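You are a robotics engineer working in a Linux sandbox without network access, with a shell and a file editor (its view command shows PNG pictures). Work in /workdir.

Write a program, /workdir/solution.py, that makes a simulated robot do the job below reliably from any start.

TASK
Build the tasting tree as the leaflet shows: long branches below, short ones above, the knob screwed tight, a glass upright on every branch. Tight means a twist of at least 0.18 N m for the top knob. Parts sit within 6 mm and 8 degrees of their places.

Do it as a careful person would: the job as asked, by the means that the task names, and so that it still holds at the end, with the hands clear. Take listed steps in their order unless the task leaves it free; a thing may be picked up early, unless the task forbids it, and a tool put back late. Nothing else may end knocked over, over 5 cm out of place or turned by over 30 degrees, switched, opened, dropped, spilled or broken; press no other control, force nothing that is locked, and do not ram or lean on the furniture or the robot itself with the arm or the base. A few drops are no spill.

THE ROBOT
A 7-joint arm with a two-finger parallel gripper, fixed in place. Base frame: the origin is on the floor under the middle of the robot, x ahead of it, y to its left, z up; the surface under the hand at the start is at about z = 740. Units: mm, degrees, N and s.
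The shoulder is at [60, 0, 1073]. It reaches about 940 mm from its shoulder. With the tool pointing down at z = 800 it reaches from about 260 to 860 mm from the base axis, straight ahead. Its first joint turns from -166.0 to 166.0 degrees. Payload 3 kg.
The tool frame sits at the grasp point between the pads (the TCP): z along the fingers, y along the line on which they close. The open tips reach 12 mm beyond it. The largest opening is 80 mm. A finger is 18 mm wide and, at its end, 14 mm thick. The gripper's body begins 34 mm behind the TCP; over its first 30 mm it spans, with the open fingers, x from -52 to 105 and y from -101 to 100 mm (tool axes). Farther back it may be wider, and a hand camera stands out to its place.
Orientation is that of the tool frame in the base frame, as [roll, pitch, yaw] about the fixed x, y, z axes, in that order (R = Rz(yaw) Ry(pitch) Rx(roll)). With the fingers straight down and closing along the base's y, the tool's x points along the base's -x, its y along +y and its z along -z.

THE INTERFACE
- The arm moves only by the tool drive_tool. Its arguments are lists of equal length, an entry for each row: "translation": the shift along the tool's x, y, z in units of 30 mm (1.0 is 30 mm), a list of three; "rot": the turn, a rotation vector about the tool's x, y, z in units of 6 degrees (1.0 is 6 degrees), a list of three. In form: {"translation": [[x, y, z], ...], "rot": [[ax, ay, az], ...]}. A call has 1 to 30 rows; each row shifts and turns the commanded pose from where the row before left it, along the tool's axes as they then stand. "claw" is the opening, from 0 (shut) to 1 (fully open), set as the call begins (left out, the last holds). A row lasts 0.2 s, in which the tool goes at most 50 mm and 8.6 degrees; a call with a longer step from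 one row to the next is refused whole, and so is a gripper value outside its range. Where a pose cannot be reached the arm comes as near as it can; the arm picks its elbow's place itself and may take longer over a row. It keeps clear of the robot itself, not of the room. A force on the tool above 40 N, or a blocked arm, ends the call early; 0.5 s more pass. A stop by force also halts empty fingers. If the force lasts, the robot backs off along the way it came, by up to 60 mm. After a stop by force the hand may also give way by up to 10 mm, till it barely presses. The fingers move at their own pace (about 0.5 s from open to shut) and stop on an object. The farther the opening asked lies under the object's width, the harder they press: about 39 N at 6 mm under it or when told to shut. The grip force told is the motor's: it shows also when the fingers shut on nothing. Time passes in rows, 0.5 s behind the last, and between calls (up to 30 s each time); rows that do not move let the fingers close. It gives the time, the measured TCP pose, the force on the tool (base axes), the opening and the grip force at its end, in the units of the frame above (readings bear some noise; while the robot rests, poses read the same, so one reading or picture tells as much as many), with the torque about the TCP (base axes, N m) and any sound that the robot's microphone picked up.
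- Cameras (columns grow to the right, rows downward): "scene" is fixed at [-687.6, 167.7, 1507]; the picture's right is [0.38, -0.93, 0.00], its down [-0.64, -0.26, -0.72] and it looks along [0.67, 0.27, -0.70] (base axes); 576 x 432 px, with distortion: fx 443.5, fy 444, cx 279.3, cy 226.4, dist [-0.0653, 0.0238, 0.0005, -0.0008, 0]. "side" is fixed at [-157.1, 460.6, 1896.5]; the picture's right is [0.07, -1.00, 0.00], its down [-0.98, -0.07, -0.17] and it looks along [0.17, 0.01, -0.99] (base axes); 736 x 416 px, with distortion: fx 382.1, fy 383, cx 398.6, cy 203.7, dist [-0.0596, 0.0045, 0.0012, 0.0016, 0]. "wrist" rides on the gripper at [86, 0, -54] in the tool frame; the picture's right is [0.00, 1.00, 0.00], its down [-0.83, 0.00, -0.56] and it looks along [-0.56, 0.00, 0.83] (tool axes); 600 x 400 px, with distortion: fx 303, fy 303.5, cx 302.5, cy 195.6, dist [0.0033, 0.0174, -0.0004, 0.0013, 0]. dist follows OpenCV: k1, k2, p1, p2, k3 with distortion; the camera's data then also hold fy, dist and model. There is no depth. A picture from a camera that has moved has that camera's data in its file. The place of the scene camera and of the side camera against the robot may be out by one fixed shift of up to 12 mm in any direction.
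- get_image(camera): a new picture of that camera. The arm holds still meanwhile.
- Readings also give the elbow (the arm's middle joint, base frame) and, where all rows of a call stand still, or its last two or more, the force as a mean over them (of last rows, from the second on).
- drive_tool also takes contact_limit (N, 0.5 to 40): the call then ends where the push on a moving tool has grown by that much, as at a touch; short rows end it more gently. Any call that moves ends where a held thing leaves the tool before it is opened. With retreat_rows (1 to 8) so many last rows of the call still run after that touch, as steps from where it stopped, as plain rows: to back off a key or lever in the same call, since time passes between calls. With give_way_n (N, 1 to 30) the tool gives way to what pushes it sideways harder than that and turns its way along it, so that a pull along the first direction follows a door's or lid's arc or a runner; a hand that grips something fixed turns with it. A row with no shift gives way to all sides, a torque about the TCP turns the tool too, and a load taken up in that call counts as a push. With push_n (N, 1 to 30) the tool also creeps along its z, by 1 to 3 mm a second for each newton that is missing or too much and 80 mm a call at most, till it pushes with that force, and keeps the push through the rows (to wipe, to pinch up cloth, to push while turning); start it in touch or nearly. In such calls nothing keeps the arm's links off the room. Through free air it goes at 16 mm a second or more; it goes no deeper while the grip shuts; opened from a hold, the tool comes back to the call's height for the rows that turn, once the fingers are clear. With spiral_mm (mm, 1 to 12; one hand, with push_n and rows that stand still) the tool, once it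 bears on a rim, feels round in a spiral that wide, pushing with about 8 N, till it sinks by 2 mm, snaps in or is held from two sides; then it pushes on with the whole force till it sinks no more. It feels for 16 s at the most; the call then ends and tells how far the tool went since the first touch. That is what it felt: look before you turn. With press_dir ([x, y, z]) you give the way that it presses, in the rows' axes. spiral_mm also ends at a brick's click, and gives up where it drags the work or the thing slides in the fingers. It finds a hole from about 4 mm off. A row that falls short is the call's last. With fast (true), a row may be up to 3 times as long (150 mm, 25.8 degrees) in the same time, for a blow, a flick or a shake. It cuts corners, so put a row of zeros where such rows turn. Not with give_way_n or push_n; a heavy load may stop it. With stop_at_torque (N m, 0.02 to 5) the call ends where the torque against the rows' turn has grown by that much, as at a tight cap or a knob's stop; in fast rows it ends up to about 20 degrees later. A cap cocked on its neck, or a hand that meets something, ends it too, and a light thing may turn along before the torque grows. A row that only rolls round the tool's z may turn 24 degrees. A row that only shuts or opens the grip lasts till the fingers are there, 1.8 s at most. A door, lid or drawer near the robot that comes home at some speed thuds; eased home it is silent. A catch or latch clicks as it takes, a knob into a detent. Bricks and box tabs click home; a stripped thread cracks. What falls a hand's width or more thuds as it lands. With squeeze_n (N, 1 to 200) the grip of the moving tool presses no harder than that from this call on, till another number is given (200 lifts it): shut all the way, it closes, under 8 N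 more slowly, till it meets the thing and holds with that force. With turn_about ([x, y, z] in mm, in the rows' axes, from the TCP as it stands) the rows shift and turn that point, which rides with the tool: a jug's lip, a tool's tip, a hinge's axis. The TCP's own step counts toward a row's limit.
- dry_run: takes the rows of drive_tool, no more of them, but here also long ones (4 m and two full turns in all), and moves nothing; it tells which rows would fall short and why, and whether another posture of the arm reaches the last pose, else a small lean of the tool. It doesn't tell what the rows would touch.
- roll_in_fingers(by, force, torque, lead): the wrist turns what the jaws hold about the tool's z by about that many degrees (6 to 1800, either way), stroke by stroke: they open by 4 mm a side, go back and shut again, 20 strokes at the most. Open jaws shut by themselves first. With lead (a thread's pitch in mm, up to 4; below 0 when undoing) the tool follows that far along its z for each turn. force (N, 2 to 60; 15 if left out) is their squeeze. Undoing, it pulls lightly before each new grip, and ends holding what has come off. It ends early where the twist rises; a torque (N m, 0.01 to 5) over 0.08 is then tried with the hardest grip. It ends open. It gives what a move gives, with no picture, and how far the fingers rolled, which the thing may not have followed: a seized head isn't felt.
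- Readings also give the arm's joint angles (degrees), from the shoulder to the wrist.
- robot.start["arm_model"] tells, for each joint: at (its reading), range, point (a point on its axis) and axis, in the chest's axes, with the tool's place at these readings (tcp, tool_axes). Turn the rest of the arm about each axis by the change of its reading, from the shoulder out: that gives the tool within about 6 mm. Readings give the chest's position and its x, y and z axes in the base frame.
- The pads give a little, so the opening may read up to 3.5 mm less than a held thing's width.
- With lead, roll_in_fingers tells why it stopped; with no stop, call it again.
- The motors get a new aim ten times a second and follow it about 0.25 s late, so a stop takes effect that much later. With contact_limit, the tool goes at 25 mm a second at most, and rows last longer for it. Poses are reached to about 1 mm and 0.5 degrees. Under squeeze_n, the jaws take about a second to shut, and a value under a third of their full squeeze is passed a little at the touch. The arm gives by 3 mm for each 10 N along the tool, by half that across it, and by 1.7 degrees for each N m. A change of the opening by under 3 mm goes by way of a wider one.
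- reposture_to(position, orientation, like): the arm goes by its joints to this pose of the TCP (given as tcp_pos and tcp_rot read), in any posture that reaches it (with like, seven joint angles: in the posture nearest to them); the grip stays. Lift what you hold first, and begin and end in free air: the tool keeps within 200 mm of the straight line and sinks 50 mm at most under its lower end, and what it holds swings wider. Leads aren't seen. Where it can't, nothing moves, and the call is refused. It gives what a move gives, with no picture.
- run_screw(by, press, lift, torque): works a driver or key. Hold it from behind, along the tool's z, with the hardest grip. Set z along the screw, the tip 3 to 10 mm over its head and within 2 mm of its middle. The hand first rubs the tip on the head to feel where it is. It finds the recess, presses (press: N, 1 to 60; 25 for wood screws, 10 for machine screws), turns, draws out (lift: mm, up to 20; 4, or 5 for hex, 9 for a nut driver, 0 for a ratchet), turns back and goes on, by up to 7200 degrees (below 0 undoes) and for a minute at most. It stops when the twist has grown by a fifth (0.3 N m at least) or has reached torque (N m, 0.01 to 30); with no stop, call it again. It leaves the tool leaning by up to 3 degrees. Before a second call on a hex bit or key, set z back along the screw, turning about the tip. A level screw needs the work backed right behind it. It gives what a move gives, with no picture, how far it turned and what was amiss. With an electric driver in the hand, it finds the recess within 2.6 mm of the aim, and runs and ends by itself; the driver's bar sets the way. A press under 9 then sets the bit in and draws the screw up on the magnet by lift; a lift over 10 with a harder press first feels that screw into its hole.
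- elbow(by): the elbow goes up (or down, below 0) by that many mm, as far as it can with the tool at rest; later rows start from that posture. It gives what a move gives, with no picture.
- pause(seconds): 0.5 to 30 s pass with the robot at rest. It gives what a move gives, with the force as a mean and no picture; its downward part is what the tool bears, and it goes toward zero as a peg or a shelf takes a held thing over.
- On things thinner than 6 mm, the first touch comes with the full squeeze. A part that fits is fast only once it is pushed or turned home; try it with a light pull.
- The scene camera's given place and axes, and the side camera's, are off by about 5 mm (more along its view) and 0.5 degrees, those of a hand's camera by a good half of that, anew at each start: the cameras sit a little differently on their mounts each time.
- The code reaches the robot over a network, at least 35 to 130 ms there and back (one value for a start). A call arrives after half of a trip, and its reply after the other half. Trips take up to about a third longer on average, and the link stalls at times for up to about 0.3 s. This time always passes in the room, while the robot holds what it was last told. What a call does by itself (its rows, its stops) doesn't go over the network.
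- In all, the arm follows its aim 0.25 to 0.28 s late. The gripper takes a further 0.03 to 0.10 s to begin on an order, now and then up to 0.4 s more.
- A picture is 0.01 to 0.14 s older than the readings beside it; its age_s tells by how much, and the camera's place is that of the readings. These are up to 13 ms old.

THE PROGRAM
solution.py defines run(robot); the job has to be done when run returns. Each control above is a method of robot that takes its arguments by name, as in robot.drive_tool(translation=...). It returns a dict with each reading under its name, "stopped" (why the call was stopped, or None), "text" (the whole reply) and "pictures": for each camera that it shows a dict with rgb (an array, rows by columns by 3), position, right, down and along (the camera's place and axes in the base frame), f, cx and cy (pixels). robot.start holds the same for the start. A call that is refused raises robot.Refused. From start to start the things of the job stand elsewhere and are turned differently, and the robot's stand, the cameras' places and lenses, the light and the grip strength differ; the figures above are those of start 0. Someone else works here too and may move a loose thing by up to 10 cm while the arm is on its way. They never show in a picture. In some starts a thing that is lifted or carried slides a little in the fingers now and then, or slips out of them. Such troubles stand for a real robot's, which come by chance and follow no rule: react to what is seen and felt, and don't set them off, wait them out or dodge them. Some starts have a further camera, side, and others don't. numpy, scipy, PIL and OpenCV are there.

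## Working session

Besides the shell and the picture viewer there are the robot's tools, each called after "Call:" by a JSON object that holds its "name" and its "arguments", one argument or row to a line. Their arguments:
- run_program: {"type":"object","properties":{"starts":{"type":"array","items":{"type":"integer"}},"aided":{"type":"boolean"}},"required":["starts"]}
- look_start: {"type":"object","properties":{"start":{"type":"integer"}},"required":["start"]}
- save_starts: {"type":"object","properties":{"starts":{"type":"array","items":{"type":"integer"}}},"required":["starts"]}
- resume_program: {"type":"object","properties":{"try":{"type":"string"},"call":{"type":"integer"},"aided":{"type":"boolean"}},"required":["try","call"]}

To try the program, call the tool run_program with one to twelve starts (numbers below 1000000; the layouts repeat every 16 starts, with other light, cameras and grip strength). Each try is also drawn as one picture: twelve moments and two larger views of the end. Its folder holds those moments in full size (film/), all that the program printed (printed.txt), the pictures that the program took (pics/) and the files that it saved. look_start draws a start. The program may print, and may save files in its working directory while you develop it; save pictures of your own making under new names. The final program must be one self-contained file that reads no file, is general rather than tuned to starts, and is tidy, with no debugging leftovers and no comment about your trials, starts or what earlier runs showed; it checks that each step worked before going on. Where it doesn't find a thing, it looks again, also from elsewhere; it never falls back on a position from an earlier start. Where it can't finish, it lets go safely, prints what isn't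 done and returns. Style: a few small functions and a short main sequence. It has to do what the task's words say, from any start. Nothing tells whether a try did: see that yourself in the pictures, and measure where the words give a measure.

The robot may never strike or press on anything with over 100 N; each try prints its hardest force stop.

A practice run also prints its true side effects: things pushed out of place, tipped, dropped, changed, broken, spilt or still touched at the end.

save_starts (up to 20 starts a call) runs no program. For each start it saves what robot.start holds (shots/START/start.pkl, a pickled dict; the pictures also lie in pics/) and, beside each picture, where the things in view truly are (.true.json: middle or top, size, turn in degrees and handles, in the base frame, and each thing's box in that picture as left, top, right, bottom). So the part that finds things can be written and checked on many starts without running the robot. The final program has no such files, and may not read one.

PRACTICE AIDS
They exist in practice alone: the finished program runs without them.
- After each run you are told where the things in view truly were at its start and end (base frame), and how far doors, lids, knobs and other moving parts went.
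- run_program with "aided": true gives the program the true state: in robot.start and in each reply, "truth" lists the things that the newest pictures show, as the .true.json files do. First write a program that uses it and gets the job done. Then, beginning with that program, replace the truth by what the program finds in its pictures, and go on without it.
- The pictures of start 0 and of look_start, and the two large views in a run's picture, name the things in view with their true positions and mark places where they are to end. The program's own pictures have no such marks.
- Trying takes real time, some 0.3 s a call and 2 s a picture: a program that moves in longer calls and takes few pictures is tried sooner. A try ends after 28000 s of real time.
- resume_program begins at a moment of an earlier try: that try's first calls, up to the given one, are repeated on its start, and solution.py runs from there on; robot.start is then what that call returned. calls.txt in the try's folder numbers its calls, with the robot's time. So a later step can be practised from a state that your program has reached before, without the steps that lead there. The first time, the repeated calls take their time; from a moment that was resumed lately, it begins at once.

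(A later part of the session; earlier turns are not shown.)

```bash
cd /workdir; ls runs/* runs/002_start0/pics runs/002_start0/film; cut -c1-600 runs/002_start0/printed.txt; cat runs/002_start0/calls.txt | cut -c1-200
```

```text
runs/002_start0:
calls.txt
film
film.png
pics
printed.txt
solution.py

runs/002_start0/film:
00_0s.png
01_0s.png
02_6s.png
03_6s.png
04_6s.png
05_6s.png
06_11s.png
07_11s.png
08_11s.png
09_11s.png
10_14s.png
11_14s.png

runs/002_start0/pics:
000_scene.json
000_scene.png
000_side.json
000_side.png
000_wrist.json
000_wrist.png
002_wrist.json
002_wrist.png
004_wrist.json
004_wrist.png
007_wrist.json
007_wrist.png
009_wrist.json
009_wrist.png
011_wrist.json
011_wrist.png
013_wrist.json
013_wrist.png
016_wrist.json
016_wrist.png
018_wrist.json
018_wrist.png
['Refused', 'start']
[{'name': 'tree foot', 'centre': [26.0, 573.0, 827.0], 'size': [150.0, 150.0, 174.0], 'yaw': -9.0, 'tilt': 0, 'foot_top_z': [740.0, 914.0]}, {'name': 'trunk sleeve', 'centre': [222.0, 544.0, 775.0], 'size': [24.0, 24.0, 70.0], 'yaw': -141.0, 'tilt': 0, 'foot_top_z': [740.0, 810.0]}, {'name': 'upper hub', 'centre': [28.0, 370.0, 752.0], 'size': [59.0, 59.0, 24.0], 'yaw': 48.0, 'tilt': 0, 'foot_top_z': [740.0, 764.0]}, {'name': 'long branch', 'centre': [-280.0, 357.0, 755.0], 'size': [112.0, 49.0, 30.0], 'yaw': 168.0, 'tilt': 0, 'foot_top_z': [740.0, 770.0]}, {'name': 'tasting glass', 'centre': 
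go [   0.  600. 1100.] [-1.3, 602.3, 1100.7] [-179.8, -0.1, -93.1] [74.5, 9.6, 22.9, 102.6, -4.2, 68.7, 11.8] None 2.9 []
clock: 2.9
tcp_pos: [-1.3, 602.3, 1100.7]
tcp_rot: [-179.8, -0.1, -93.1]
wrist_force: [-0.6, 0.4, 0.5]
torque: [0.01, 0.0, -0.01]
gripper_width: 80.2
gripper_force: 0.1
joint angles: [74.5, 9.6, 22.9, 102.6, -4.2, 68.7, 11.8]
elbow: [61.8, 133.1, 1373.6]
joints allow a turn about the tool's z of: [110.0, -220.0]
chest position: [-0.0, -0.1, 1073.0]
chest axes: [[1.0, 0.0, 0.0], [0.0, 1.0, 0.0], [0.0, 0.0, 1.0]]
taken dict_keys(['stopped', 'text', 'taken', 'truth', 'pictures'])
go [-11.7 740.6 997.4] [-10.5, 740.5, 998.0] [179.6, 24.9, -92.9] [82.2, 28.9, 15.0, 98.4, -19.4, 29.9, 21.5] None 4.4 []
go [-144.7  810.6 1007.4] [-144.5, 808.9, 1006.3] [-179.8, 25.1, -93.2] [97.0, 46.9, 12.8, 66.1, -23.6, 45.5, 30.5] None 6.0 []
go [ -34.7  800.6 1007.4] [-37.2, 800.4, 1006.5] [179.9, 25.3, -93.1] [86.4, 39.9, 14.6, 79.0, -21.0, 38.4, 22.5] None 7.3 []
go [  65.3  795.6 1007.4] [65.9, 795.0, 1008.4] [179.9, 25.0, -92.7] [76.3, 37.6, 16.9, 83.1, -17.4, 36.3, 12.1] None 8.6 []
go [ 165.3  790.6 1007.4] [166.3, 790.5, 1008.1] [-180.0, 25.0, -93.2] [67.7, 38.4, 18.5, 82.3, -14.3, 36.5, 2.7] None 9.9 []
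go [155.1 776.9 930.1] [154.8, 778.1, 930.2] [-179.7, 15.1, -92.8] [70.2, 44.9, 17.0, 78.9, -15.5, 43.1, 3.6] None 11.2 []
go [-114.9  791.9  930.1] [-112.9, 792.5, 930.7] [179.7, 14.7, -93.3] [92.8, 51.5, 15.7, 66.3, -20.4, 50.3, 25.8] None 14.1 []
[{'name': 'tree foot', 'centre': [26.0, 573.0, 827.0], 'size': [150.0, 150.0, 174.0], 'yaw': -9.0, 'tilt': 0, 'foot_top_z': [740.0, 914.0]}, {'name': 'trunk sleeve', 'centre': [222.0, 544.0, 775.0], 'size': [24.0, 24.0, 70.0], 'yaw': -141.0, 'tilt': 0, 'foot_top_z': [740.0, 810.0]}, {'name': 'upper hub', 'centre': [28.0, 370.0, 752.0], 'size': [59.0, 59.0, 24.0], 'yaw': 48.0, 'tilt': 0, 'foot_top_z': [740.0, 764.0]}, {'name': 'long branch', 'centre': [-280.0, 357.0, 755.0], 'size': [112.0, 49.0, 30.0], 'yaw': 168.0, 'tilt': 0, 'foot_top_z': [740.0, 770.0]}, {'name': 'tasting glass', 'centre': 
1 2.9 s drive_tool
2 2.9 s get_image
3 4.4 s drive_tool
4 4.5 s get_image
5 6.0 s drive_tool
6 6.0 s get_image
7 7.3 s drive_tool
8 7.3 s get_image
9 8.6 s drive_tool
10 8.7 s get_image
11 9.9 s drive_tool
12 10.2 s get_image
13 11.2 s drive_tool
14 11.3 s get_image
15 14.1 s drive_tool
16 14.2 s get_image
```

```bash
cd /workdir; cat > mont.py <<'E'
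import sys,cv2,numpy as np
def mont(out,files,cols=2,scale=1.0):
    ims=[cv2.imread(f) if isinstance(f,str) else f for f in files]
    ims=[cv2.resize(i,None,fx=scale,fy=scale,interpolation=cv2.INTER_CUBIC) for i in ims]
    h=max(i.shape[0] for i in ims);w=max(i.shape[1] for i in ims)
    rows=-(-len(ims)//cols);M=np.zeros((rows*h,cols*w,3),np.uint8)
    for k,i in enumerate(ims):
        if isinstance(files[k],str): cv2.putText(i,files[k].split('/')[-1][:-4],(3,12),0,.45,(0,255,255),1)
        M[k//cols*h:k//cols*h+i.shape[0],k%cols*w:k%cols*w+i.shape[1]]=i
    cv2.imwrite(out,M)
if __name__=='__main__': mont(sys.argv[1],sys.argv[4:],int(sys.argv[2]),float(sys.argv[3]))
E
cd runs/002_start0/pics; python3 /workdir/mont.py /workdir/v/a.png 2 1.5 004_wrist.png 007_wrist.png 009_wrist.png 013_wrist.png;  python3 /workdir/mont.py /workdir/v/b.png 2 1.5 016_wrist.png 018_wrist.png 002_wrist.png 011_wrist.png
```

```text
(no output)
```

View /workdir/v/a.png

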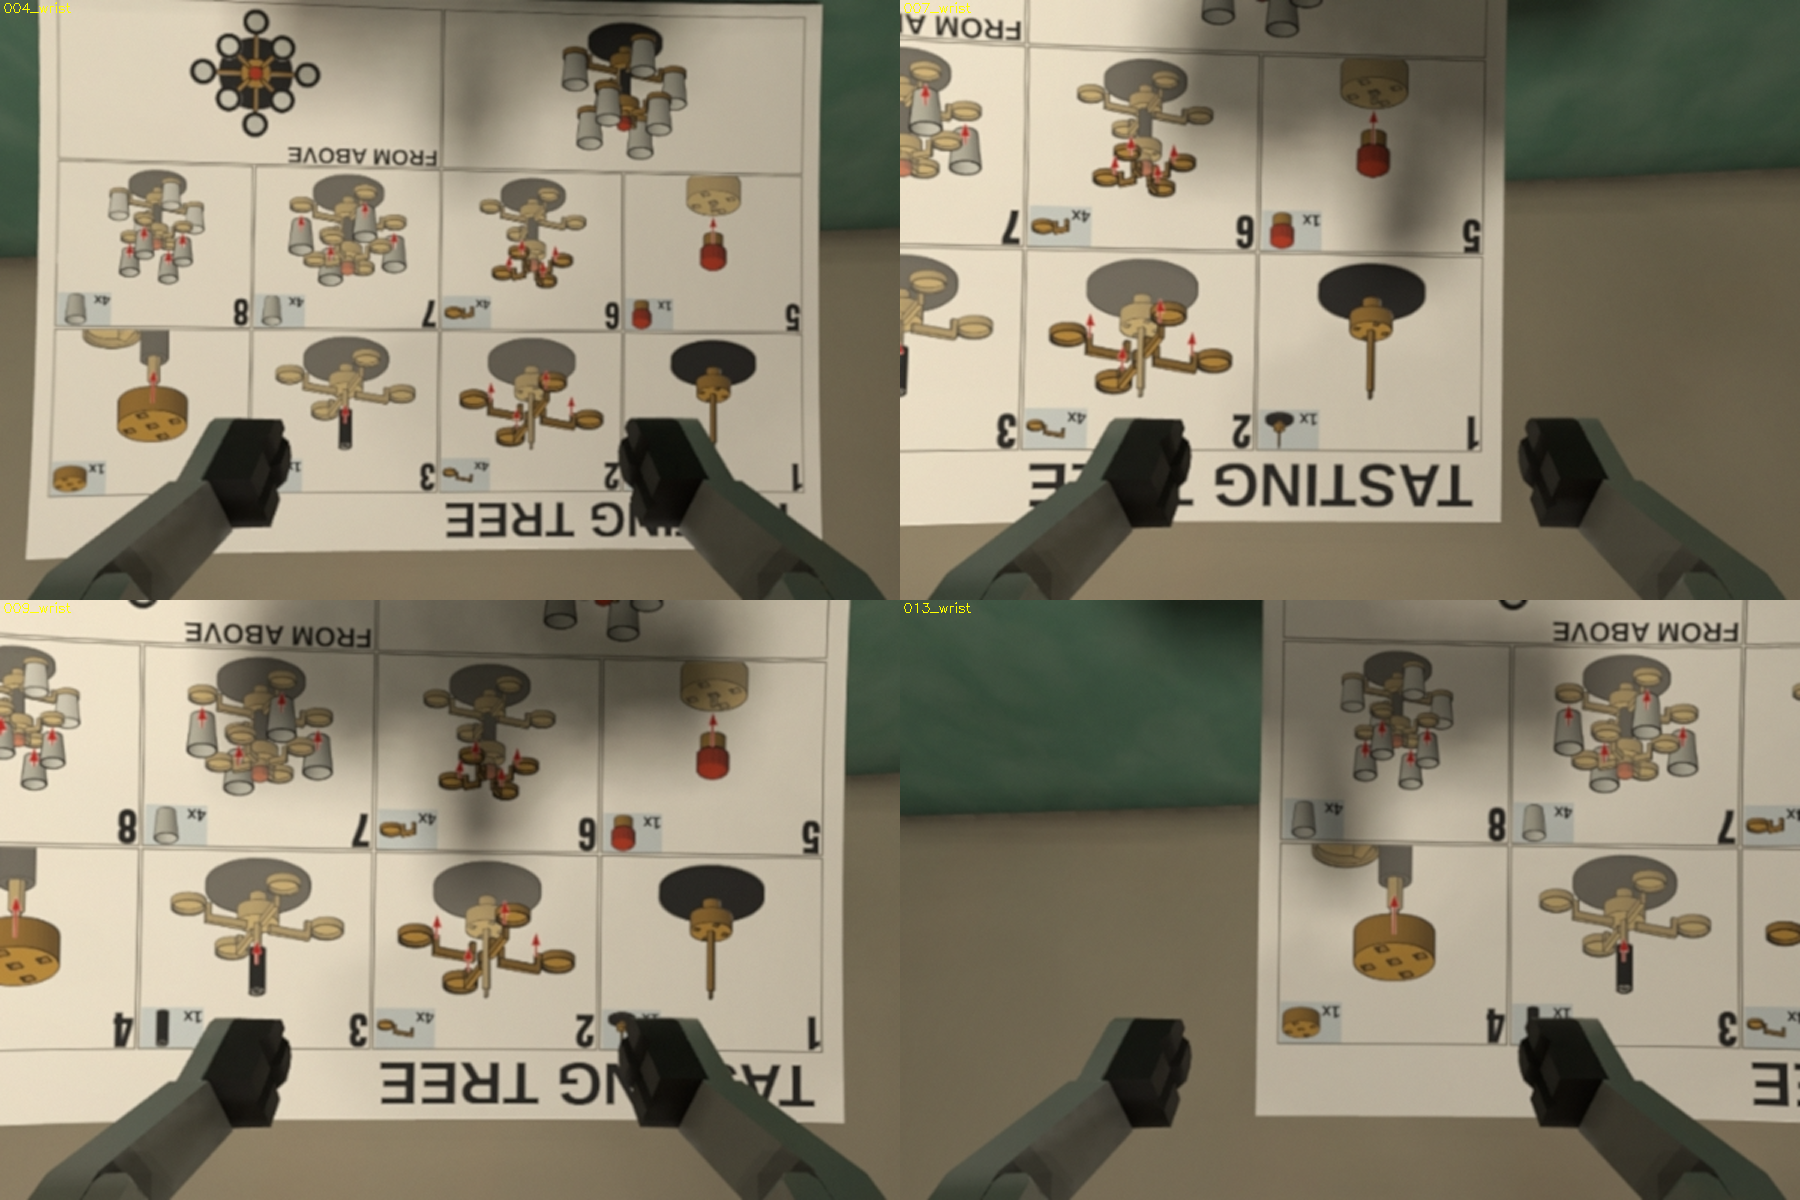

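```bash
cd /workdir/runs/002_start0/pics; python3 -c "
import cv2,sys
sys.path.insert(0,'/workdir')
from mont import mont
r=lambda f:cv2.imread(f)[::-1,::-1]
a=r('009_wrist.png')[80:400,30:600]; b=r('013_wrist.png')[80:400,0:380]; c=r('016_wrist.png')[130:,:400];d=r('018_wrist.png')[130:,100:]
mont('/workdir/v/a.png',[a,b,d,c],2,1.8)
"
```

```text
(no output)
```

View /workdir/v/a.png

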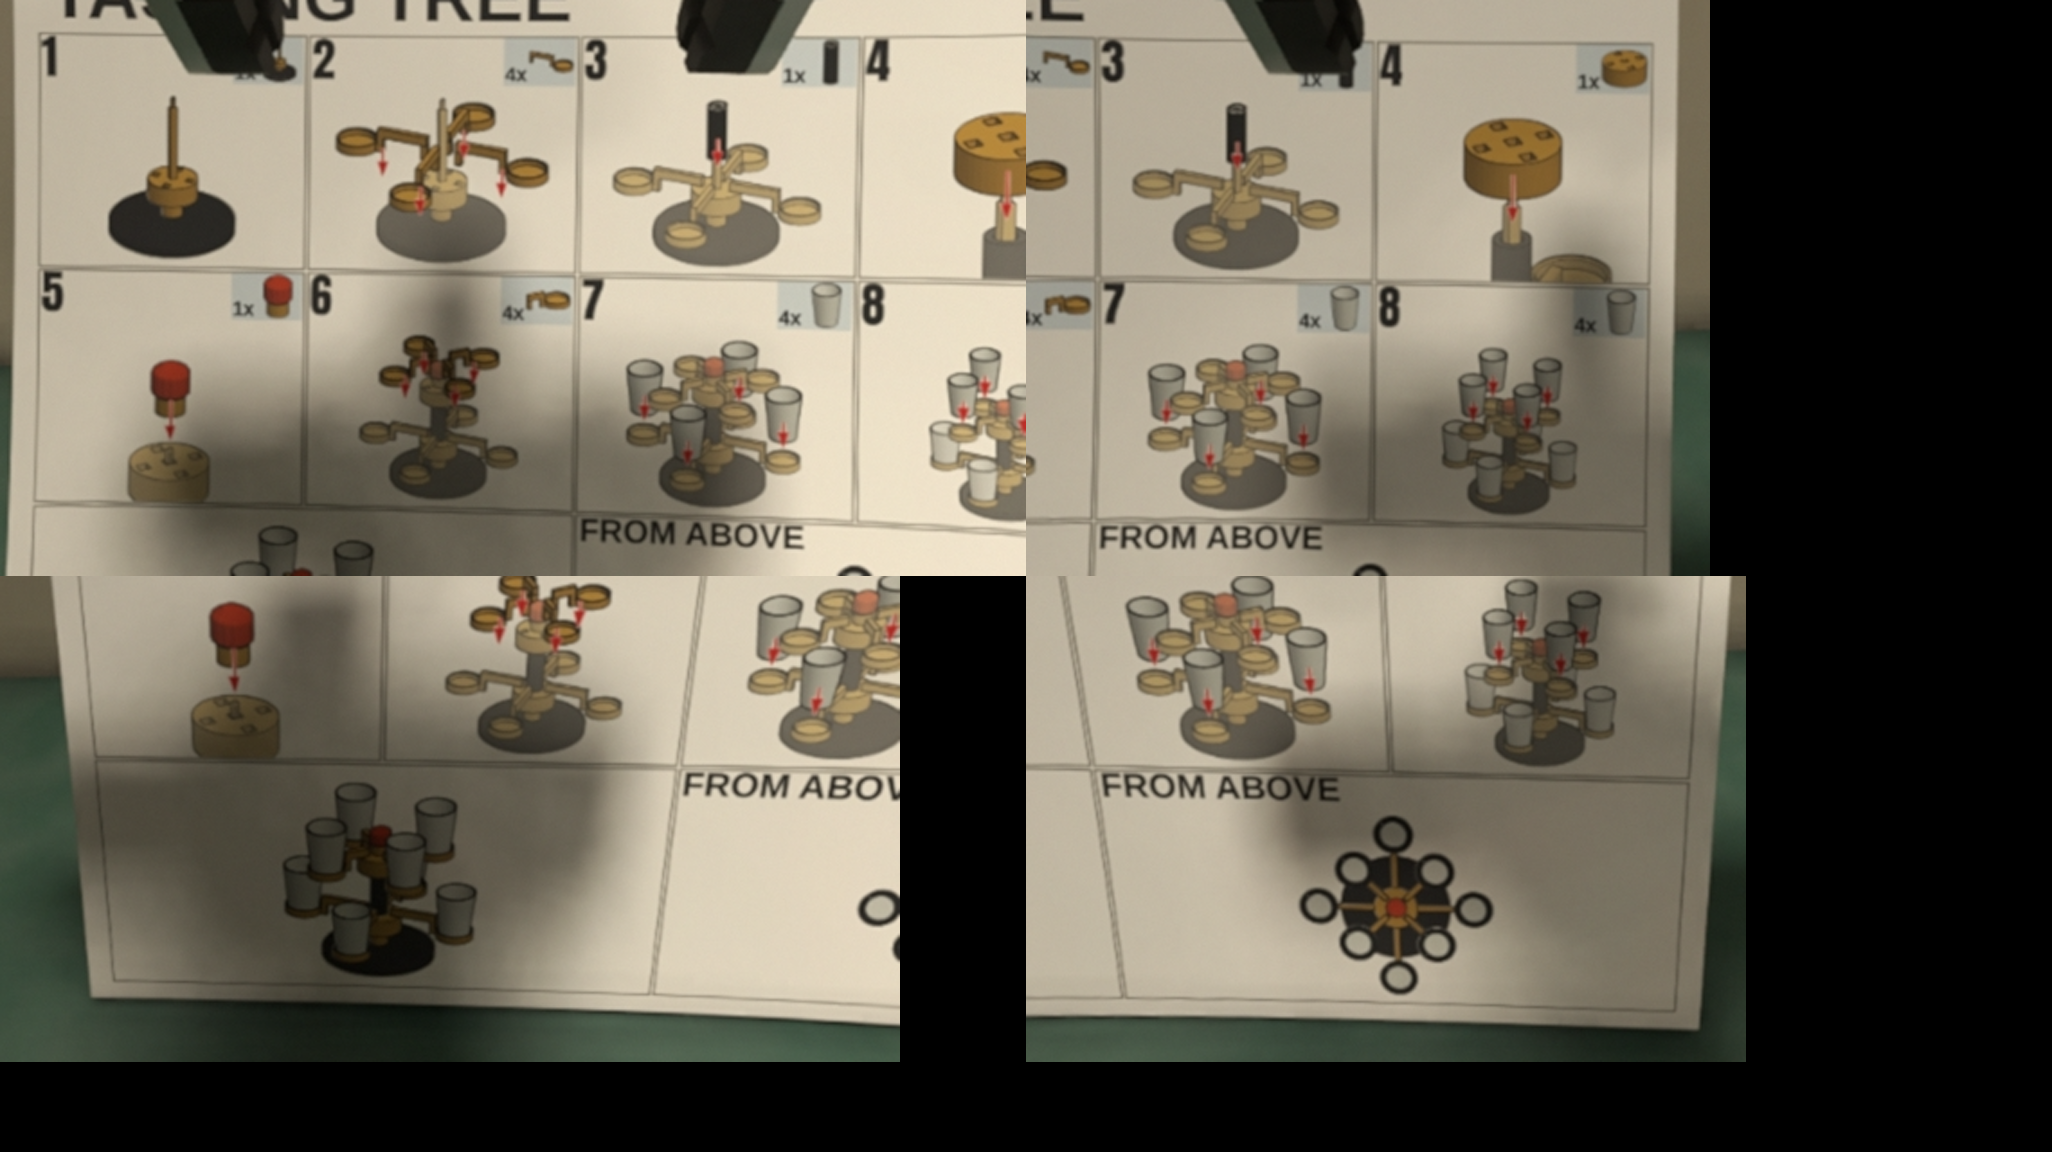

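```bash
cd /workdir; cat > dev.py <<'E'
import numpy as np, os, sys, pickle
from scipy.spatial.transform import Rotation as Rot
np.set_printoptions(precision=2,suppress=True,linewidth=150)
CAM=np.array([86,0,-54.]);LOOK=np.array([-.562,0,.827])
def Rof(r): return Rot.from_euler('xyz',r,degrees=True).as_matrix()
def down(az,tilt=0):
    a=np.radians(az); x=-np.array([np.cos(a),np.sin(a),0]); z=np.array([0,0,-1.]); y=np.cross(z,x)
    return np.c_[x,y,z]@Rot.from_euler('y',-tilt,degrees=True).as_matrix()
class Arm:
    def __init__(s,robot):
        s.r=robot; s.last=robot.start; s.shots=[]
    @property
    def p(s): return np.array(s.last['tcp_pos'])
    @property
    def R(s): return Rof(s.last['tcp_rot'])
    def go(s,p,R,v=45,w=8,still=0,**kw):
        p=np.array(p,float);p0=s.p;R0=s.R
        rv=Rot.from_matrix(R0.T@R).as_rotvec(degrees=True)
        n=int(max(1,np.ceil(np.linalg.norm(p-p0)/v),np.ceil(np.linalg.norm(rv)/w)))
        T=[];Q=[]
        for i in range(n):
            Ri=R0@Rot.from_rotvec(rv*i/n,degrees=True).as_matrix()
            T.append((Ri.T@(p-p0)/n/30).tolist());Q.append((rv/n/6).tolist())
        T+=[[0,0,0]]*still;Q+=[[0,0,0]]*still
        for i in range(0,len(T),30):
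            s.last=s.r.drive_tool(translation=T[i:i+30],rot=Q[i:i+30],**kw)
        s.rep(p,R)
    def rep(s,p,R):
        print('go',p,'err',s.p-p,Rot.from_matrix(s.R@R.T).as_rotvec(degrees=True),np.array(s.last['joint angles']).round(),s.last['wrist_force'],s.last['stopped'],s.last['clock'])
    def pic(s,tag=''):
        c=s.r.get_image(camera='wrist')['pictures']['wrist']
        c=dict(c,p=s.p,R=s.R,tag=tag,width=s.last['gripper_width']);s.shots.append(c);return c
    def view(s,t,az,tilt,d,tag='',**kw):
        R=down(az,tilt); s.go(np.array(t)-R@(CAM+LOOK*d),R,still=2,**kw); return s.pic(tag)
    def save(s): pickle.dump(s.shots,open('shots.pkl','wb'))
E
cat > solution.py <<'E'
import sys; sys.path.insert(0,'/workdir')
from dev import *
def run(robot):
    a=Arm(robot)
    p=np.array([0,500,1000.]);R=down(90)
    a.go(p,R)
    for i in range(3):
        a.last=robot.drive_tool(translation=[[0,0,0]]*2,rot=[[0,0,0]]*2); a.rep(p,R)
    a.last=robot.pause(seconds=1);a.rep(p,R)
    for i in range(3): a.go(p,R)
    for i in range(4):
        a.last=robot.drive_tool(translation=[[0,0.5/30,0]],rot=[[0,0,0]]); a.rep(p,R)
    for i in range(4):
        a.last=robot.drive_tool(translation=[[0,-0.5/30,0]],rot=[[0,0,0]]); a.rep(p,R)
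    def up(z=1000): a.go([*a.p[:2],z],a.R)
    F=np.array([26,573.])
    for az,tilt,d,z in [(90,-34,130,914),(90,0,130,900),(36,0,130,900),(171,0,130,900),(171,-34,130,914),(81,-10,230,800),(126,-10,230,800),(36,-10,230,800),(-9,-10,230,800)]:
        a.view([*F,z],az,tilt,d,'foot')
    up()
    for az in (0,90,180): 
        a.view([28,370,764],az,-34,125,'hub');a.view([28,370,764],az,0,140,'hub')
    up(950)
    for az,tilt in ((187,-34),(187,0),(97,0),(97,-34),(142,0)): a.view([-292,569,755],az,tilt,150,'long')
    up(950)
    for az,tilt in ((107,-34),(107,0),(17,0),(197,0)): a.view([-133,529,755],az,tilt,140,'short')
    up()
    for az,tilt in ((90,-34),(90,0),(0,0)): a.view([222,544,810],az,tilt,135,'sleeve')
    for az,tilt in ((0,-34),(0,0),(90,0)): a.view([429,474,800],az,tilt,145,'glass')
    up()
    for az,tilt in ((90,-34),(45,-10),(135,-10)): a.view([70,700,760],az,tilt,200,'knob')
    a.save()
E
```

```text
(no output)
```

Call:
{"name": "run_program", "arguments": {
  "starts": [0],
  "aided": true
}}

```text
start 0: the program ran to its end; ended at 118 s after 87 calls; force stops 2, the hardest at 40 N; side effects: none; picture: runs/003_start0/film.png
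truly, at the start (base frame, mm): tree foot middle [26.0, 573.0, 827.0], turned -9.0 degrees; trunk sleeve middle [222.0, 544.0, 775.0], turned -141.0 degrees; upper hub middle [28.0, 370.0, 752.0], turned 48.0 degrees; long branch middle [-280.0, 357.0, 755.0], turned 168.0 degrees; tasting glass middle [429.0, 474.0, 774.0], turned 180.0 degrees; long branch middle [-292.0, 569.0, 755.0], turned -83.0 degrees; tasting glass middle [556.0, 566.0, 774.0], turned 154.0 degrees; long branch middle [-275.0, 724.0, 755.0], turned -81.0 degrees; tasting glass middle [345.0, 373.0, 774.0], turned -39.0 degrees; long branch middle [-403.0, 580.0, 755.0], turned -53.0 degrees; tasting glass middle [220.0, 620.0, 774.0], turned 71.0 degrees; short branch middle [-164.0, 416.0, 755.0], turned 65.0 degrees; tasting glass middle [247.0, 411.0, 774.0], turned 111.0 degrees; short branch middle [-60.0, 400.0, 755.0], turned 95.0 degrees; tasting glass middle [155.0, 401.0, 774.0], turned -8.0 degrees; short branch middle [-133.0, 529.0, 755.0], turned -163.0 degrees
truly, at the end (base frame, mm): tree foot middle [84.0, 511.0, 827.0], turned -6.0 degrees; trunk sleeve middle [222.0, 544.0, 775.0], turned -141.0 degrees; upper hub middle [28.0, 370.0, 752.0], turned 48.0 degrees; long branch middle [-280.0, 357.0, 755.0], turned 168.0 degrees; tasting glass middle [429.0, 474.0, 774.0], turned 180.0 degrees; long branch middle [-292.0, 569.0, 755.0], turned -83.0 degrees; tasting glass middle [556.0, 566.0, 774.0], turned 154.0 degrees; long branch middle [-275.0, 724.0, 755.0], turned -81.0 degrees; tasting glass middle [345.0, 373.0, 774.0], turned -39.0 degrees; long branch middle [-403.0, 580.0, 755.0], turned -53.0 degrees; tasting glass middle [220.0, 620.0, 774.0], turned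 71.0 degrees; short branch middle [-164.0, 416.0, 755.0], turned 65.0 degrees; tasting glass middle [247.0, 411.0, 774.0], turned 111.0 degrees; short branch middle [-60.0, 400.0, 755.0], turned 95.0 degrees; tasting glass middle [155.0, 401.0, 774.0], turned -8.0 degrees; short branch middle [-133.0, 529.0, 755.0], turned -163.0 degrees
 -0.55] [ 0.31 -0.06 -0.  ] [ 97.  44.  28.  97. -28.  45.  41.] [0.0, -0.6, -0.2] None 68.5
go [-296.95  609.28  812.12] err [ 0.95 -6.18  0.68] [ 4.53  0.81 -0.16] [107.  76.  29.  36. -16.  99.  26.] [-0.1, 0.7, -0.4] None 70.3
go [-293.34  570.05  825.05] err [-1.46  0.15  1.35] [ 0.16 -0.12  0.  ] [ 91.  47.  35.  97. -35.  48.   0.] [-0.5, -0.4, 0.9] None 72.8
go [-294.8  570.2  950. ] err [ 1.3 -0.5 -0.5] [ 0.  -0.  -0.1] [ 86.  36.  43.  96. -28.  59.  -3.] [1.0, -0.3, -0.7] None 74.2
go [-144.87  567.84  802.12] err [0.07 0.26 1.08] [ 0.02 -0.08 -0.04] [ 89.  56.  29.  78. -20.  87.  14.] [0.2, -0.5, 0.2] None 76.6
go [-135.14  536.    816.78] err [-0.56  0.8   0.12] [-0.26 -0.18 -0.1 ] [ 78.  32.  31. 121. -29.  34.  23.] [0.4, -0.2, 0.0] None 78.7
go [-126.    531.14  816.78] err [-0.2  -0.34 -0.38] [0.17 0.47 0.2 ] [ 94.  28.  14. 124. -13.  29. 101.] [0.7, -0.5, -0.2] None 82.2
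go [-140.    526.86  816.78] err [ 0.7  -0.96 -0.68] [ 0.09 -0.29  0.2 ] [ 64.  39.  46. 121. -46.  39. -56.] [-0.6, -0.1, -0.2] None 87.9
go [-139.3  525.9 1000. ] err [ 2.3  0.2 -0.2] [ 0.03 -0.1   0.  ] [ 44.  19.  70. 120. -22.  55. -71.] [0.2, 0.3, 0.7] None 89.7
go [222.   584.63 852.13] err [-3.    0.07 -0.43] [-0.2   0.25 -0.07] [ 59.  50.  26.  79. -24.  91.  -1.] [-1.0, 0.0, 0.3] None 93.5
go [222.   554.13 867.64] err [ 0.5  -0.13  0.46] [ 0.  -0.3  0. ] [ 42.  26.  32. 121. -22.  39.  -1.] [-0.7, -0.6, 0.1] None 95.6
go [232.13 544.   867.64] err [-1.13  0.4  -0.44] [ 0.1  0.1 -0.2] [ 56.  22.  16. 123. -10.  36.  80.] [-0.4, 0.3, 0.4] None 99.1
go [469.6  474.   852.12] err [-1.    0.1   0.78] [-0.08  0.1   0.16] [28. 46. 19. 85. 10. 76. 40.] [-0.8, -0.3, -0.1] None 101.5
go [433.51 474.   865.91] err [ 1.39  0.9  -0.12] [-0.   0.1  0.1] [ 41.  26.  11. 115.  -8.  39.  57.] [-0.6, -0.2, -0.1] None 103.6
go [429.   478.51 865.91] err [ 0.5  -0.61 -0.51] [-0.1 -0.1 -0.2] [ 24.  29.  29. 115. -21.  41. -23.] [1.0, 0.6, -0.1] None 107.1
go [ 429.5  477.9 1000. ] err [ 2.3  0.  -0.9] [ 0.1 -0.  -0. ] [ 20.  16.  34. 111. -11.  56. -30.] [0.0, -0.7, -0.4] None 108.5
go [ 70.   740.41 867.12] err [ 60.5  -45.81  23.18] [5.8  0.01 0.2 ] [ 79.  74.  25.  26. -25. 111.  -1.] [0.5, -0.1, 0.3] None 111.5
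go [ 65.29 695.29 874.29] err [-0.49 -1.99  1.01] [ 0.14 -0.   -0.22] [ 68.  46.  26.  84. -13.  62.  50.] [0.2, 0.3, 0.0] None 114.1
go [ 74.71 695.29 874.29] err [-0.01  1.51 -0.49] [-0.21  0.07 -0.13] [ 65.  49.  34.  81. -35.  68. -27.] [0.0, -0.4, 0.5] None 117.6
```

```bash
cd /workdir; ls runs; cat runs/003*/printed.txt
```

```text
002_start0
003_start0
go [   0.  500. 1000.] err [-0.1  2.7 -0.6] [-0.2 -0.2  0. ] [ 76.  -2.  21. 132.   1.  50.   6.] [-0.7, 0.4, 0.4] None 3.2
go [   0.  500. 1000.] err [ 0.5  2.4 -0.6] [-0.1 -0.2 -0.1] [ 76.  -2.  21. 132.   1.  50.   6.] [0.8, -0.2, 0.5] None 4.2
go [   0.  500. 1000.] err [ 0.5  2.4 -0.6] [-0.1 -0.2 -0.1] [ 76.  -2.  21. 132.   1.  50.   6.] [-0.6, -0.6, 0.1] None 5.2
go [   0.  500. 1000.] err [ 0.5  2.4 -0.6] [-0.1 -0.2 -0.1] [ 76.  -2.  21. 132.   1.  50.   6.] [-0.2, -1.5, -0.3] None 6.2
go [   0.  500. 1000.] err [ 0.5  2.4 -0.6] [-0.1 -0.2 -0.1] [ 76.  -2.  21. 132.   1.  50.   6.] [-0.2, -0.1, 0.4] None 7.8
go [   0.  500. 1000.] err [-0.6 -0.2  0.6] [ 0.1  0.2 -0.1] [ 76.  -3.  21. 133.   2.  50.   6.] [1.0, -0.2, -1.0] None 9.0
go [   0.  500. 1000.] err [ 0.4 -0.6 -0.7] [ 0.   0.1 -0.1] [ 76.  -3.  21. 133.   1.  50.   6.] [-0.1, 0.2, -0.2] None 9.9
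go [   0.  500. 1000.] err [-0.4 -1.   0.6] [-0.   0.1  0.4] [ 76.  -3.  21. 133.   2.  50.   5.] [0.3, -0.4, 0.9] None 10.9
go [   0.  500. 1000.] err [-0.5 -1.   0.6] [-0.   0.1  0.4] [ 76.  -3.  21. 133.   2.  50.   5.] [-1.0, 0.3, 0.2] None 11.7
go [   0.  500. 1000.] err [-0.5 -1.1  1.6] [-0.   0.1  0.4] [ 76.  -3.  21. 133.   2.  50.   5.] [0.4, -0.2, 0.3] None 12.5
go [   0.  500. 1000.] err [-1.7 -1.4  1.6] [-0.   0.1  0.4] [ 76.  -3.  21. 133.   2.  50.   6.] [0.2, -0.3, 0.3] None 13.3
go [   0.  500. 1000.] err [-3.  -0.9  1.5] [-0.   0.1  0.4] [ 76.  -3.  21. 133.   2.  50.   6.] [0.0, 0.1, 0.7] None 14.1
go [   0.  500. 1000.] err [-1.8 -0.4  1.5] [-0.   0.1  0.4] [ 76.  -3.  21. 133.   2.  50.   6.] [-0.3, 0.0, -0.6] None 15.0
go [   0.  500. 1000.] err [-1.5 -1.5  1.7] [-0.   0.1  0.4] [ 76.  -3.  21. 133.   2.  50.   6.] [-0.2, 0.5, 0.1] None 15.8
go [   0.  500. 1000.] err [-0.7 -1.1  1.6] [-0.   0.1  0.4] [ 76.  -3.  21. 133.   2.  50.   5.] [-0.5, -0.6, 0.6] None 16.6
go [   0.  500. 1000.] err [-0.1 -1.9  0.5] [-0.   0.1  0.4] [ 76.  -3.  21. 133.   2.  50.   5.] [0.7, 0.0, 0.6] None 17.4
go [ 26.   613.65 951.13] err [-0.3  -0.45 -1.93] [-0.   -0.41 -0.02] [ 83.  43.  15.  72.  -7. 100.   8.] [0.0, 1.2, -0.3] None 19.4
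go [ 26.   585.94 953.51] err [0.4  0.26 2.29] [0.2 0.2 0.1] [ 76.  15.  17. 118.  -6.  48.   7.] [1.1, -0.6, 0.5] None 21.6
go [ 36.47 580.61 953.51] err [ 0.43  0.89 -0.01] [-0.38 -0.15 -0.1 ] [ 81.  14.  12. 118.  -4.  48.  59.] [0.3, 0.6, -0.3] None 24.1
go [ 13.22 575.02 953.51] err [ 0.58 -0.12  0.09] [ 0.2  -0.03  0.1 ] [ 68.  15.  27. 120.  -9.  47. -70.] [-0.3, 0.7, 0.9] None 28.6
go [-14.15 579.36 951.13] err [-0.95  0.34  0.87] [ 0.02  0.1  -0.3 ] [ 86.  24.  22. 106. -40.  75. -44.] [0.4, 0.8, -0.5] None 30.8
go [ 23.04 554.28 941.65] err [ 0.26  0.02 -0.75] [0.  0.  0.3] [ 78.  16.  16. 117.  -2.  58.  14.] [0.2, -0.4, 0.4] None 34.3
go [ 37.14 557.67 941.65] err [-0.24  0.33 -0.25] [-0.22 -0.04 -0.02] [ 75.  16.  20. 117. -13.  57. -24.] [-0.4, -0.9, -0.1] None 36.6
go [ 10.67 561.86 941.65] err [ 0.13 -0.26  0.35] [ 0.18  0.25 -0.15] [ 81.  15.  12. 119.   7.  52.  53.] [0.1, -0.2, -0.8] None 40.2
go [  7.28 575.96 941.65] err [-0.08  0.14 -0.15] [ 0.07 -0.21  0.08] [ 84.  14.   9. 122.  11.  43.  94.] [-0.7, 0.4, 0.8] None 42.5
go [   7.2  576.1 1000. ] err [ 0.5 -0.7 -0.1] [0. 0. 0.] [ 84.   9.  10. 119.  11.  50.  95.] [0.1, -0.5, -1.0] None 43.6
go [ 68.67 370.   796.13] err [-26.87  81.    78.77] [ 0.38 -9.01 -2.09] [ 75.   6.  12. 144.  42.  37.  54.] [-2.5, -1.0, -0.5] stopped in row 6: the force on the tool passed its limit at 40 N (the readings are from after the stop); the commanded pose is now the measured one 45.5
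go [ 35.32 370.   825.78] err [-0.02  0.4   0.72] [ 0.1  0.2 -0.3] [ 85.   4.   9. 161.  -1.  15.  95.] [0.1, -0.1, -0.4] None 47.4
go [ 28.   410.67 796.13] err [-0.   -2.17  2.27] [ 2.22 -1.55 -5.28] [ 76.  24.  17. 131.  -4.  58.  12.] [1.1, -2.3, 0.7] stopped in row 13: the force on the tool passed its limit at 40 N (the readings are from after the stop); the commanded pose is now the measured one 50.7
go [ 28.   377.32 825.78] err [ 0.3  -0.02  0.92] [-0.5 -0.2 -0.2] [ 74.   5.  19. 159.  -6.  17.  10.] [-0.5, -0.1, -0.4] None 52.9
go [-12.67 370.   796.13] err [0.27 1.2  0.27] [0.25 0.2  0.07] [ 87.  17.  22. 147. -57.  47. -20.] [-0.1, -0.1, 0.0] None 56.4
go [ 20.68 370.   825.78] err [ 0.02 -0.1  -0.08] [ 0.1 -0.2  0.1] [ 62.   5.  32. 161. -11.  15. -76.] [0.1, 0.5, 0.7] None 58.5
go [ 20.7 369.9 950. ] err [-0.8  1.2 -2.1] [-0.1  0.1 -0.2] [ 70. -21.  29. 159.  15.  41. -95.] [0.4, -0.1, 0.1] None 59.8
go [-332.28  564.05  812.12] err [-0.52 -2.25  0.68] [-0.07 -0.11  0.14] [113.  61.  30.  68. -52.  86. -34.] [-0.4, 0.7, 0.2] None 62.8
go [-293.69  568.79  825.05] err [ 1.59 -0.09  1.15] [-0.21  0.07  0.1 ] [ 85.  51.  44.  96. -43.  51. -41.] [-0.3, -0.2, -0.1] None 65.0
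go [-292.21  570.69  825.05] err [-0.49  0.41 -0.55] [ 0.31 -0.06 -0.  ] [ 97.  44.  28.  97. -28.  45.  41.] [0.0, -0.6, -0.2] None 68.5
go [-296.95  609.28  812.12] err [ 0.95 -6.18  0.68] [ 4.53  0.81 -0.16] [107.  76.  29.  36. -16.  99.  26.] [-0.1, 0.7, -0.4] None 70.3
go [-293.34  570.05  825.05] err [-1.46  0.15  1.35] [ 0.16 -0.12  0.  ] [ 91.  47.  35.  97. -35.  48.   0.] [-0.5, -0.4, 0.9] None 72.8
go [-294.8  570.2  950. ] err [ 1.3 -0.5 -0.5] [ 0.  -0.  -0.1] [ 86.  36.  43.  96. -28.  59.  -3.] [1.0, -0.3, -0.7] None 74.2
go [-144.87  567.84  802.12] err [0.07 0.26 1.08] [ 0.02 -0.08 -0.04] [ 89.  56.  29.  78. -20.  87.  14.] [0.2, -0.5, 0.2] None 76.6
go [-135.14  536.    816.78] err [-0.56  0.8   0.12] [-0.26 -0.18 -0.1 ] [ 78.  32.  31. 121. -29.  34.  23.] [0.4, -0.2, 0.0] None 78.7
go [-126.    531.14  816.78] err [-0.2  -0.34 -0.38] [0.17 0.47 0.2 ] [ 94.  28.  14. 124. -13.  29. 101.] [0.7, -0.5, -0.2] None 82.2
go [-140.    526.86  816.78] err [ 0.7  -0.96 -0.68] [ 0.09 -0.29  0.2 ] [ 64.  39.  46. 121. -46.  39. -56.] [-0.6, -0.1, -0.2] None 87.9
go [-139.3  525.9 1000. ] err [ 2.3  0.2 -0.2] [ 0.03 -0.1   0.  ] [ 44.  19.  70. 120. -22.  55. -71.] [0.2, 0.3, 0.7] None 89.7
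go [222.   584.63 852.13] err [-3.    0.07 -0.43] [-0.2   0.25 -0.07] [ 59.  50.  26.  79. -24.  91.  -1.] [-1.0, 0.0, 0.3] None 93.5
go [222.   554.13 867.64] err [ 0.5  -0.13  0.46] [ 0.  -0.3  0. ] [ 42.  26.  32. 121. -22.  39.  -1.] [-0.7, -0.6, 0.1] None 95.6
go [232.13 544.   867.64] err [-1.13  0.4  -0.44] [ 0.1  0.1 -0.2] [ 56.  22.  16. 123. -10.  36.  80.] [-0.4, 0.3, 0.4] None 99.1
go [469.6  474.   852.12] err [-1.    0.1   0.78] [-0.08  0.1   0.16] [28. 46. 19. 85. 10. 76. 40.] [-0.8, -0.3, -0.1] None 101.5
go [433.51 474.   865.91] err [ 1.39  0.9  -0.12] [-0.   0.1  0.1] [ 41.  26.  11. 115.  -8.  39.  57.] [-0.6, -0.2, -0.1] None 103.6
go [429.   478.51 865.91] err [ 0.5  -0.61 -0.51] [-0.1 -0.1 -0.2] [ 24.  29.  29. 115. -21.  41. -23.] [1.0, 0.6, -0.1] None 107.1
go [ 429.5  477.9 1000. ] err [ 2.3  0.  -0.9] [ 0.1 -0.  -0. ] [ 20.  16.  34. 111. -11.  56. -30.] [0.0, -0.7, -0.4] None 108.5
go [ 70.   740.41 867.12] err [ 60.5  -45.81  23.18] [5.8  0.01 0.2 ] [ 79.  74.  25.  26. -25. 111.  -1.] [0.5, -0.1, 0.3] None 111.5
go [ 65.29 695.29 874.29] err [-0.49 -1.99  1.01] [ 0.14 -0.   -0.22] [ 68.  46.  26.  84. -13.  62.  50.] [0.2, 0.3, 0.0] None 114.1
go [ 74.71 695.29 874.29] err [-0.01  1.51 -0.49] [-0.21  0.07 -0.13] [ 65.  49.  34.  81. -35.  68. -27.] [0.0, -0.4, 0.5] None 117.6
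```

```bash
cd /workdir; python3 -c "
import pickle,cv2
from mont import mont
S=pickle.load(open('runs/003_start0/shots.pkl','rb'))
print([(i,s['tag']) for i,s in enumerate(S)])
im=lambda i:S[i]['rgb'][:,:,::-1].copy()
mont('v/a.png',[im(i) for i in range(9)],3,1.1)
mont('v/b.png',[im(i) for i in (11,12,13,14,15,16,17,18,19)],3,1.1)
mont('v/c.png',[im(i) for i in (20,21,22,24,25,27,28,31,32)],3,1.1)
"
```

```text
[(0, 'foot'), (1, 'foot'), (2, 'foot'), (3, 'foot'), (4, 'foot'), (5, 'foot'), (6, 'foot'), (7, 'foot'), (8, 'foot'), (9, 'hub'), (10, 'hub'), (11, 'hub'), (12, 'hub'), (13, 'hub'), (14, 'hub'), (15, 'long'), (16, 'long'), (17, 'long'), (18, 'long'), (19, 'long'), (20, 'short'), (21, 'short'), (22, 'short'), (23, 'short'), (24, 'sleeve'), (25, 'sleeve'), (26, 'sleeve'), (27, 'glass'), (28, 'glass'), (29, 'glass'), (30, 'knob'), (31, 'knob'), (32, 'knob')]
```

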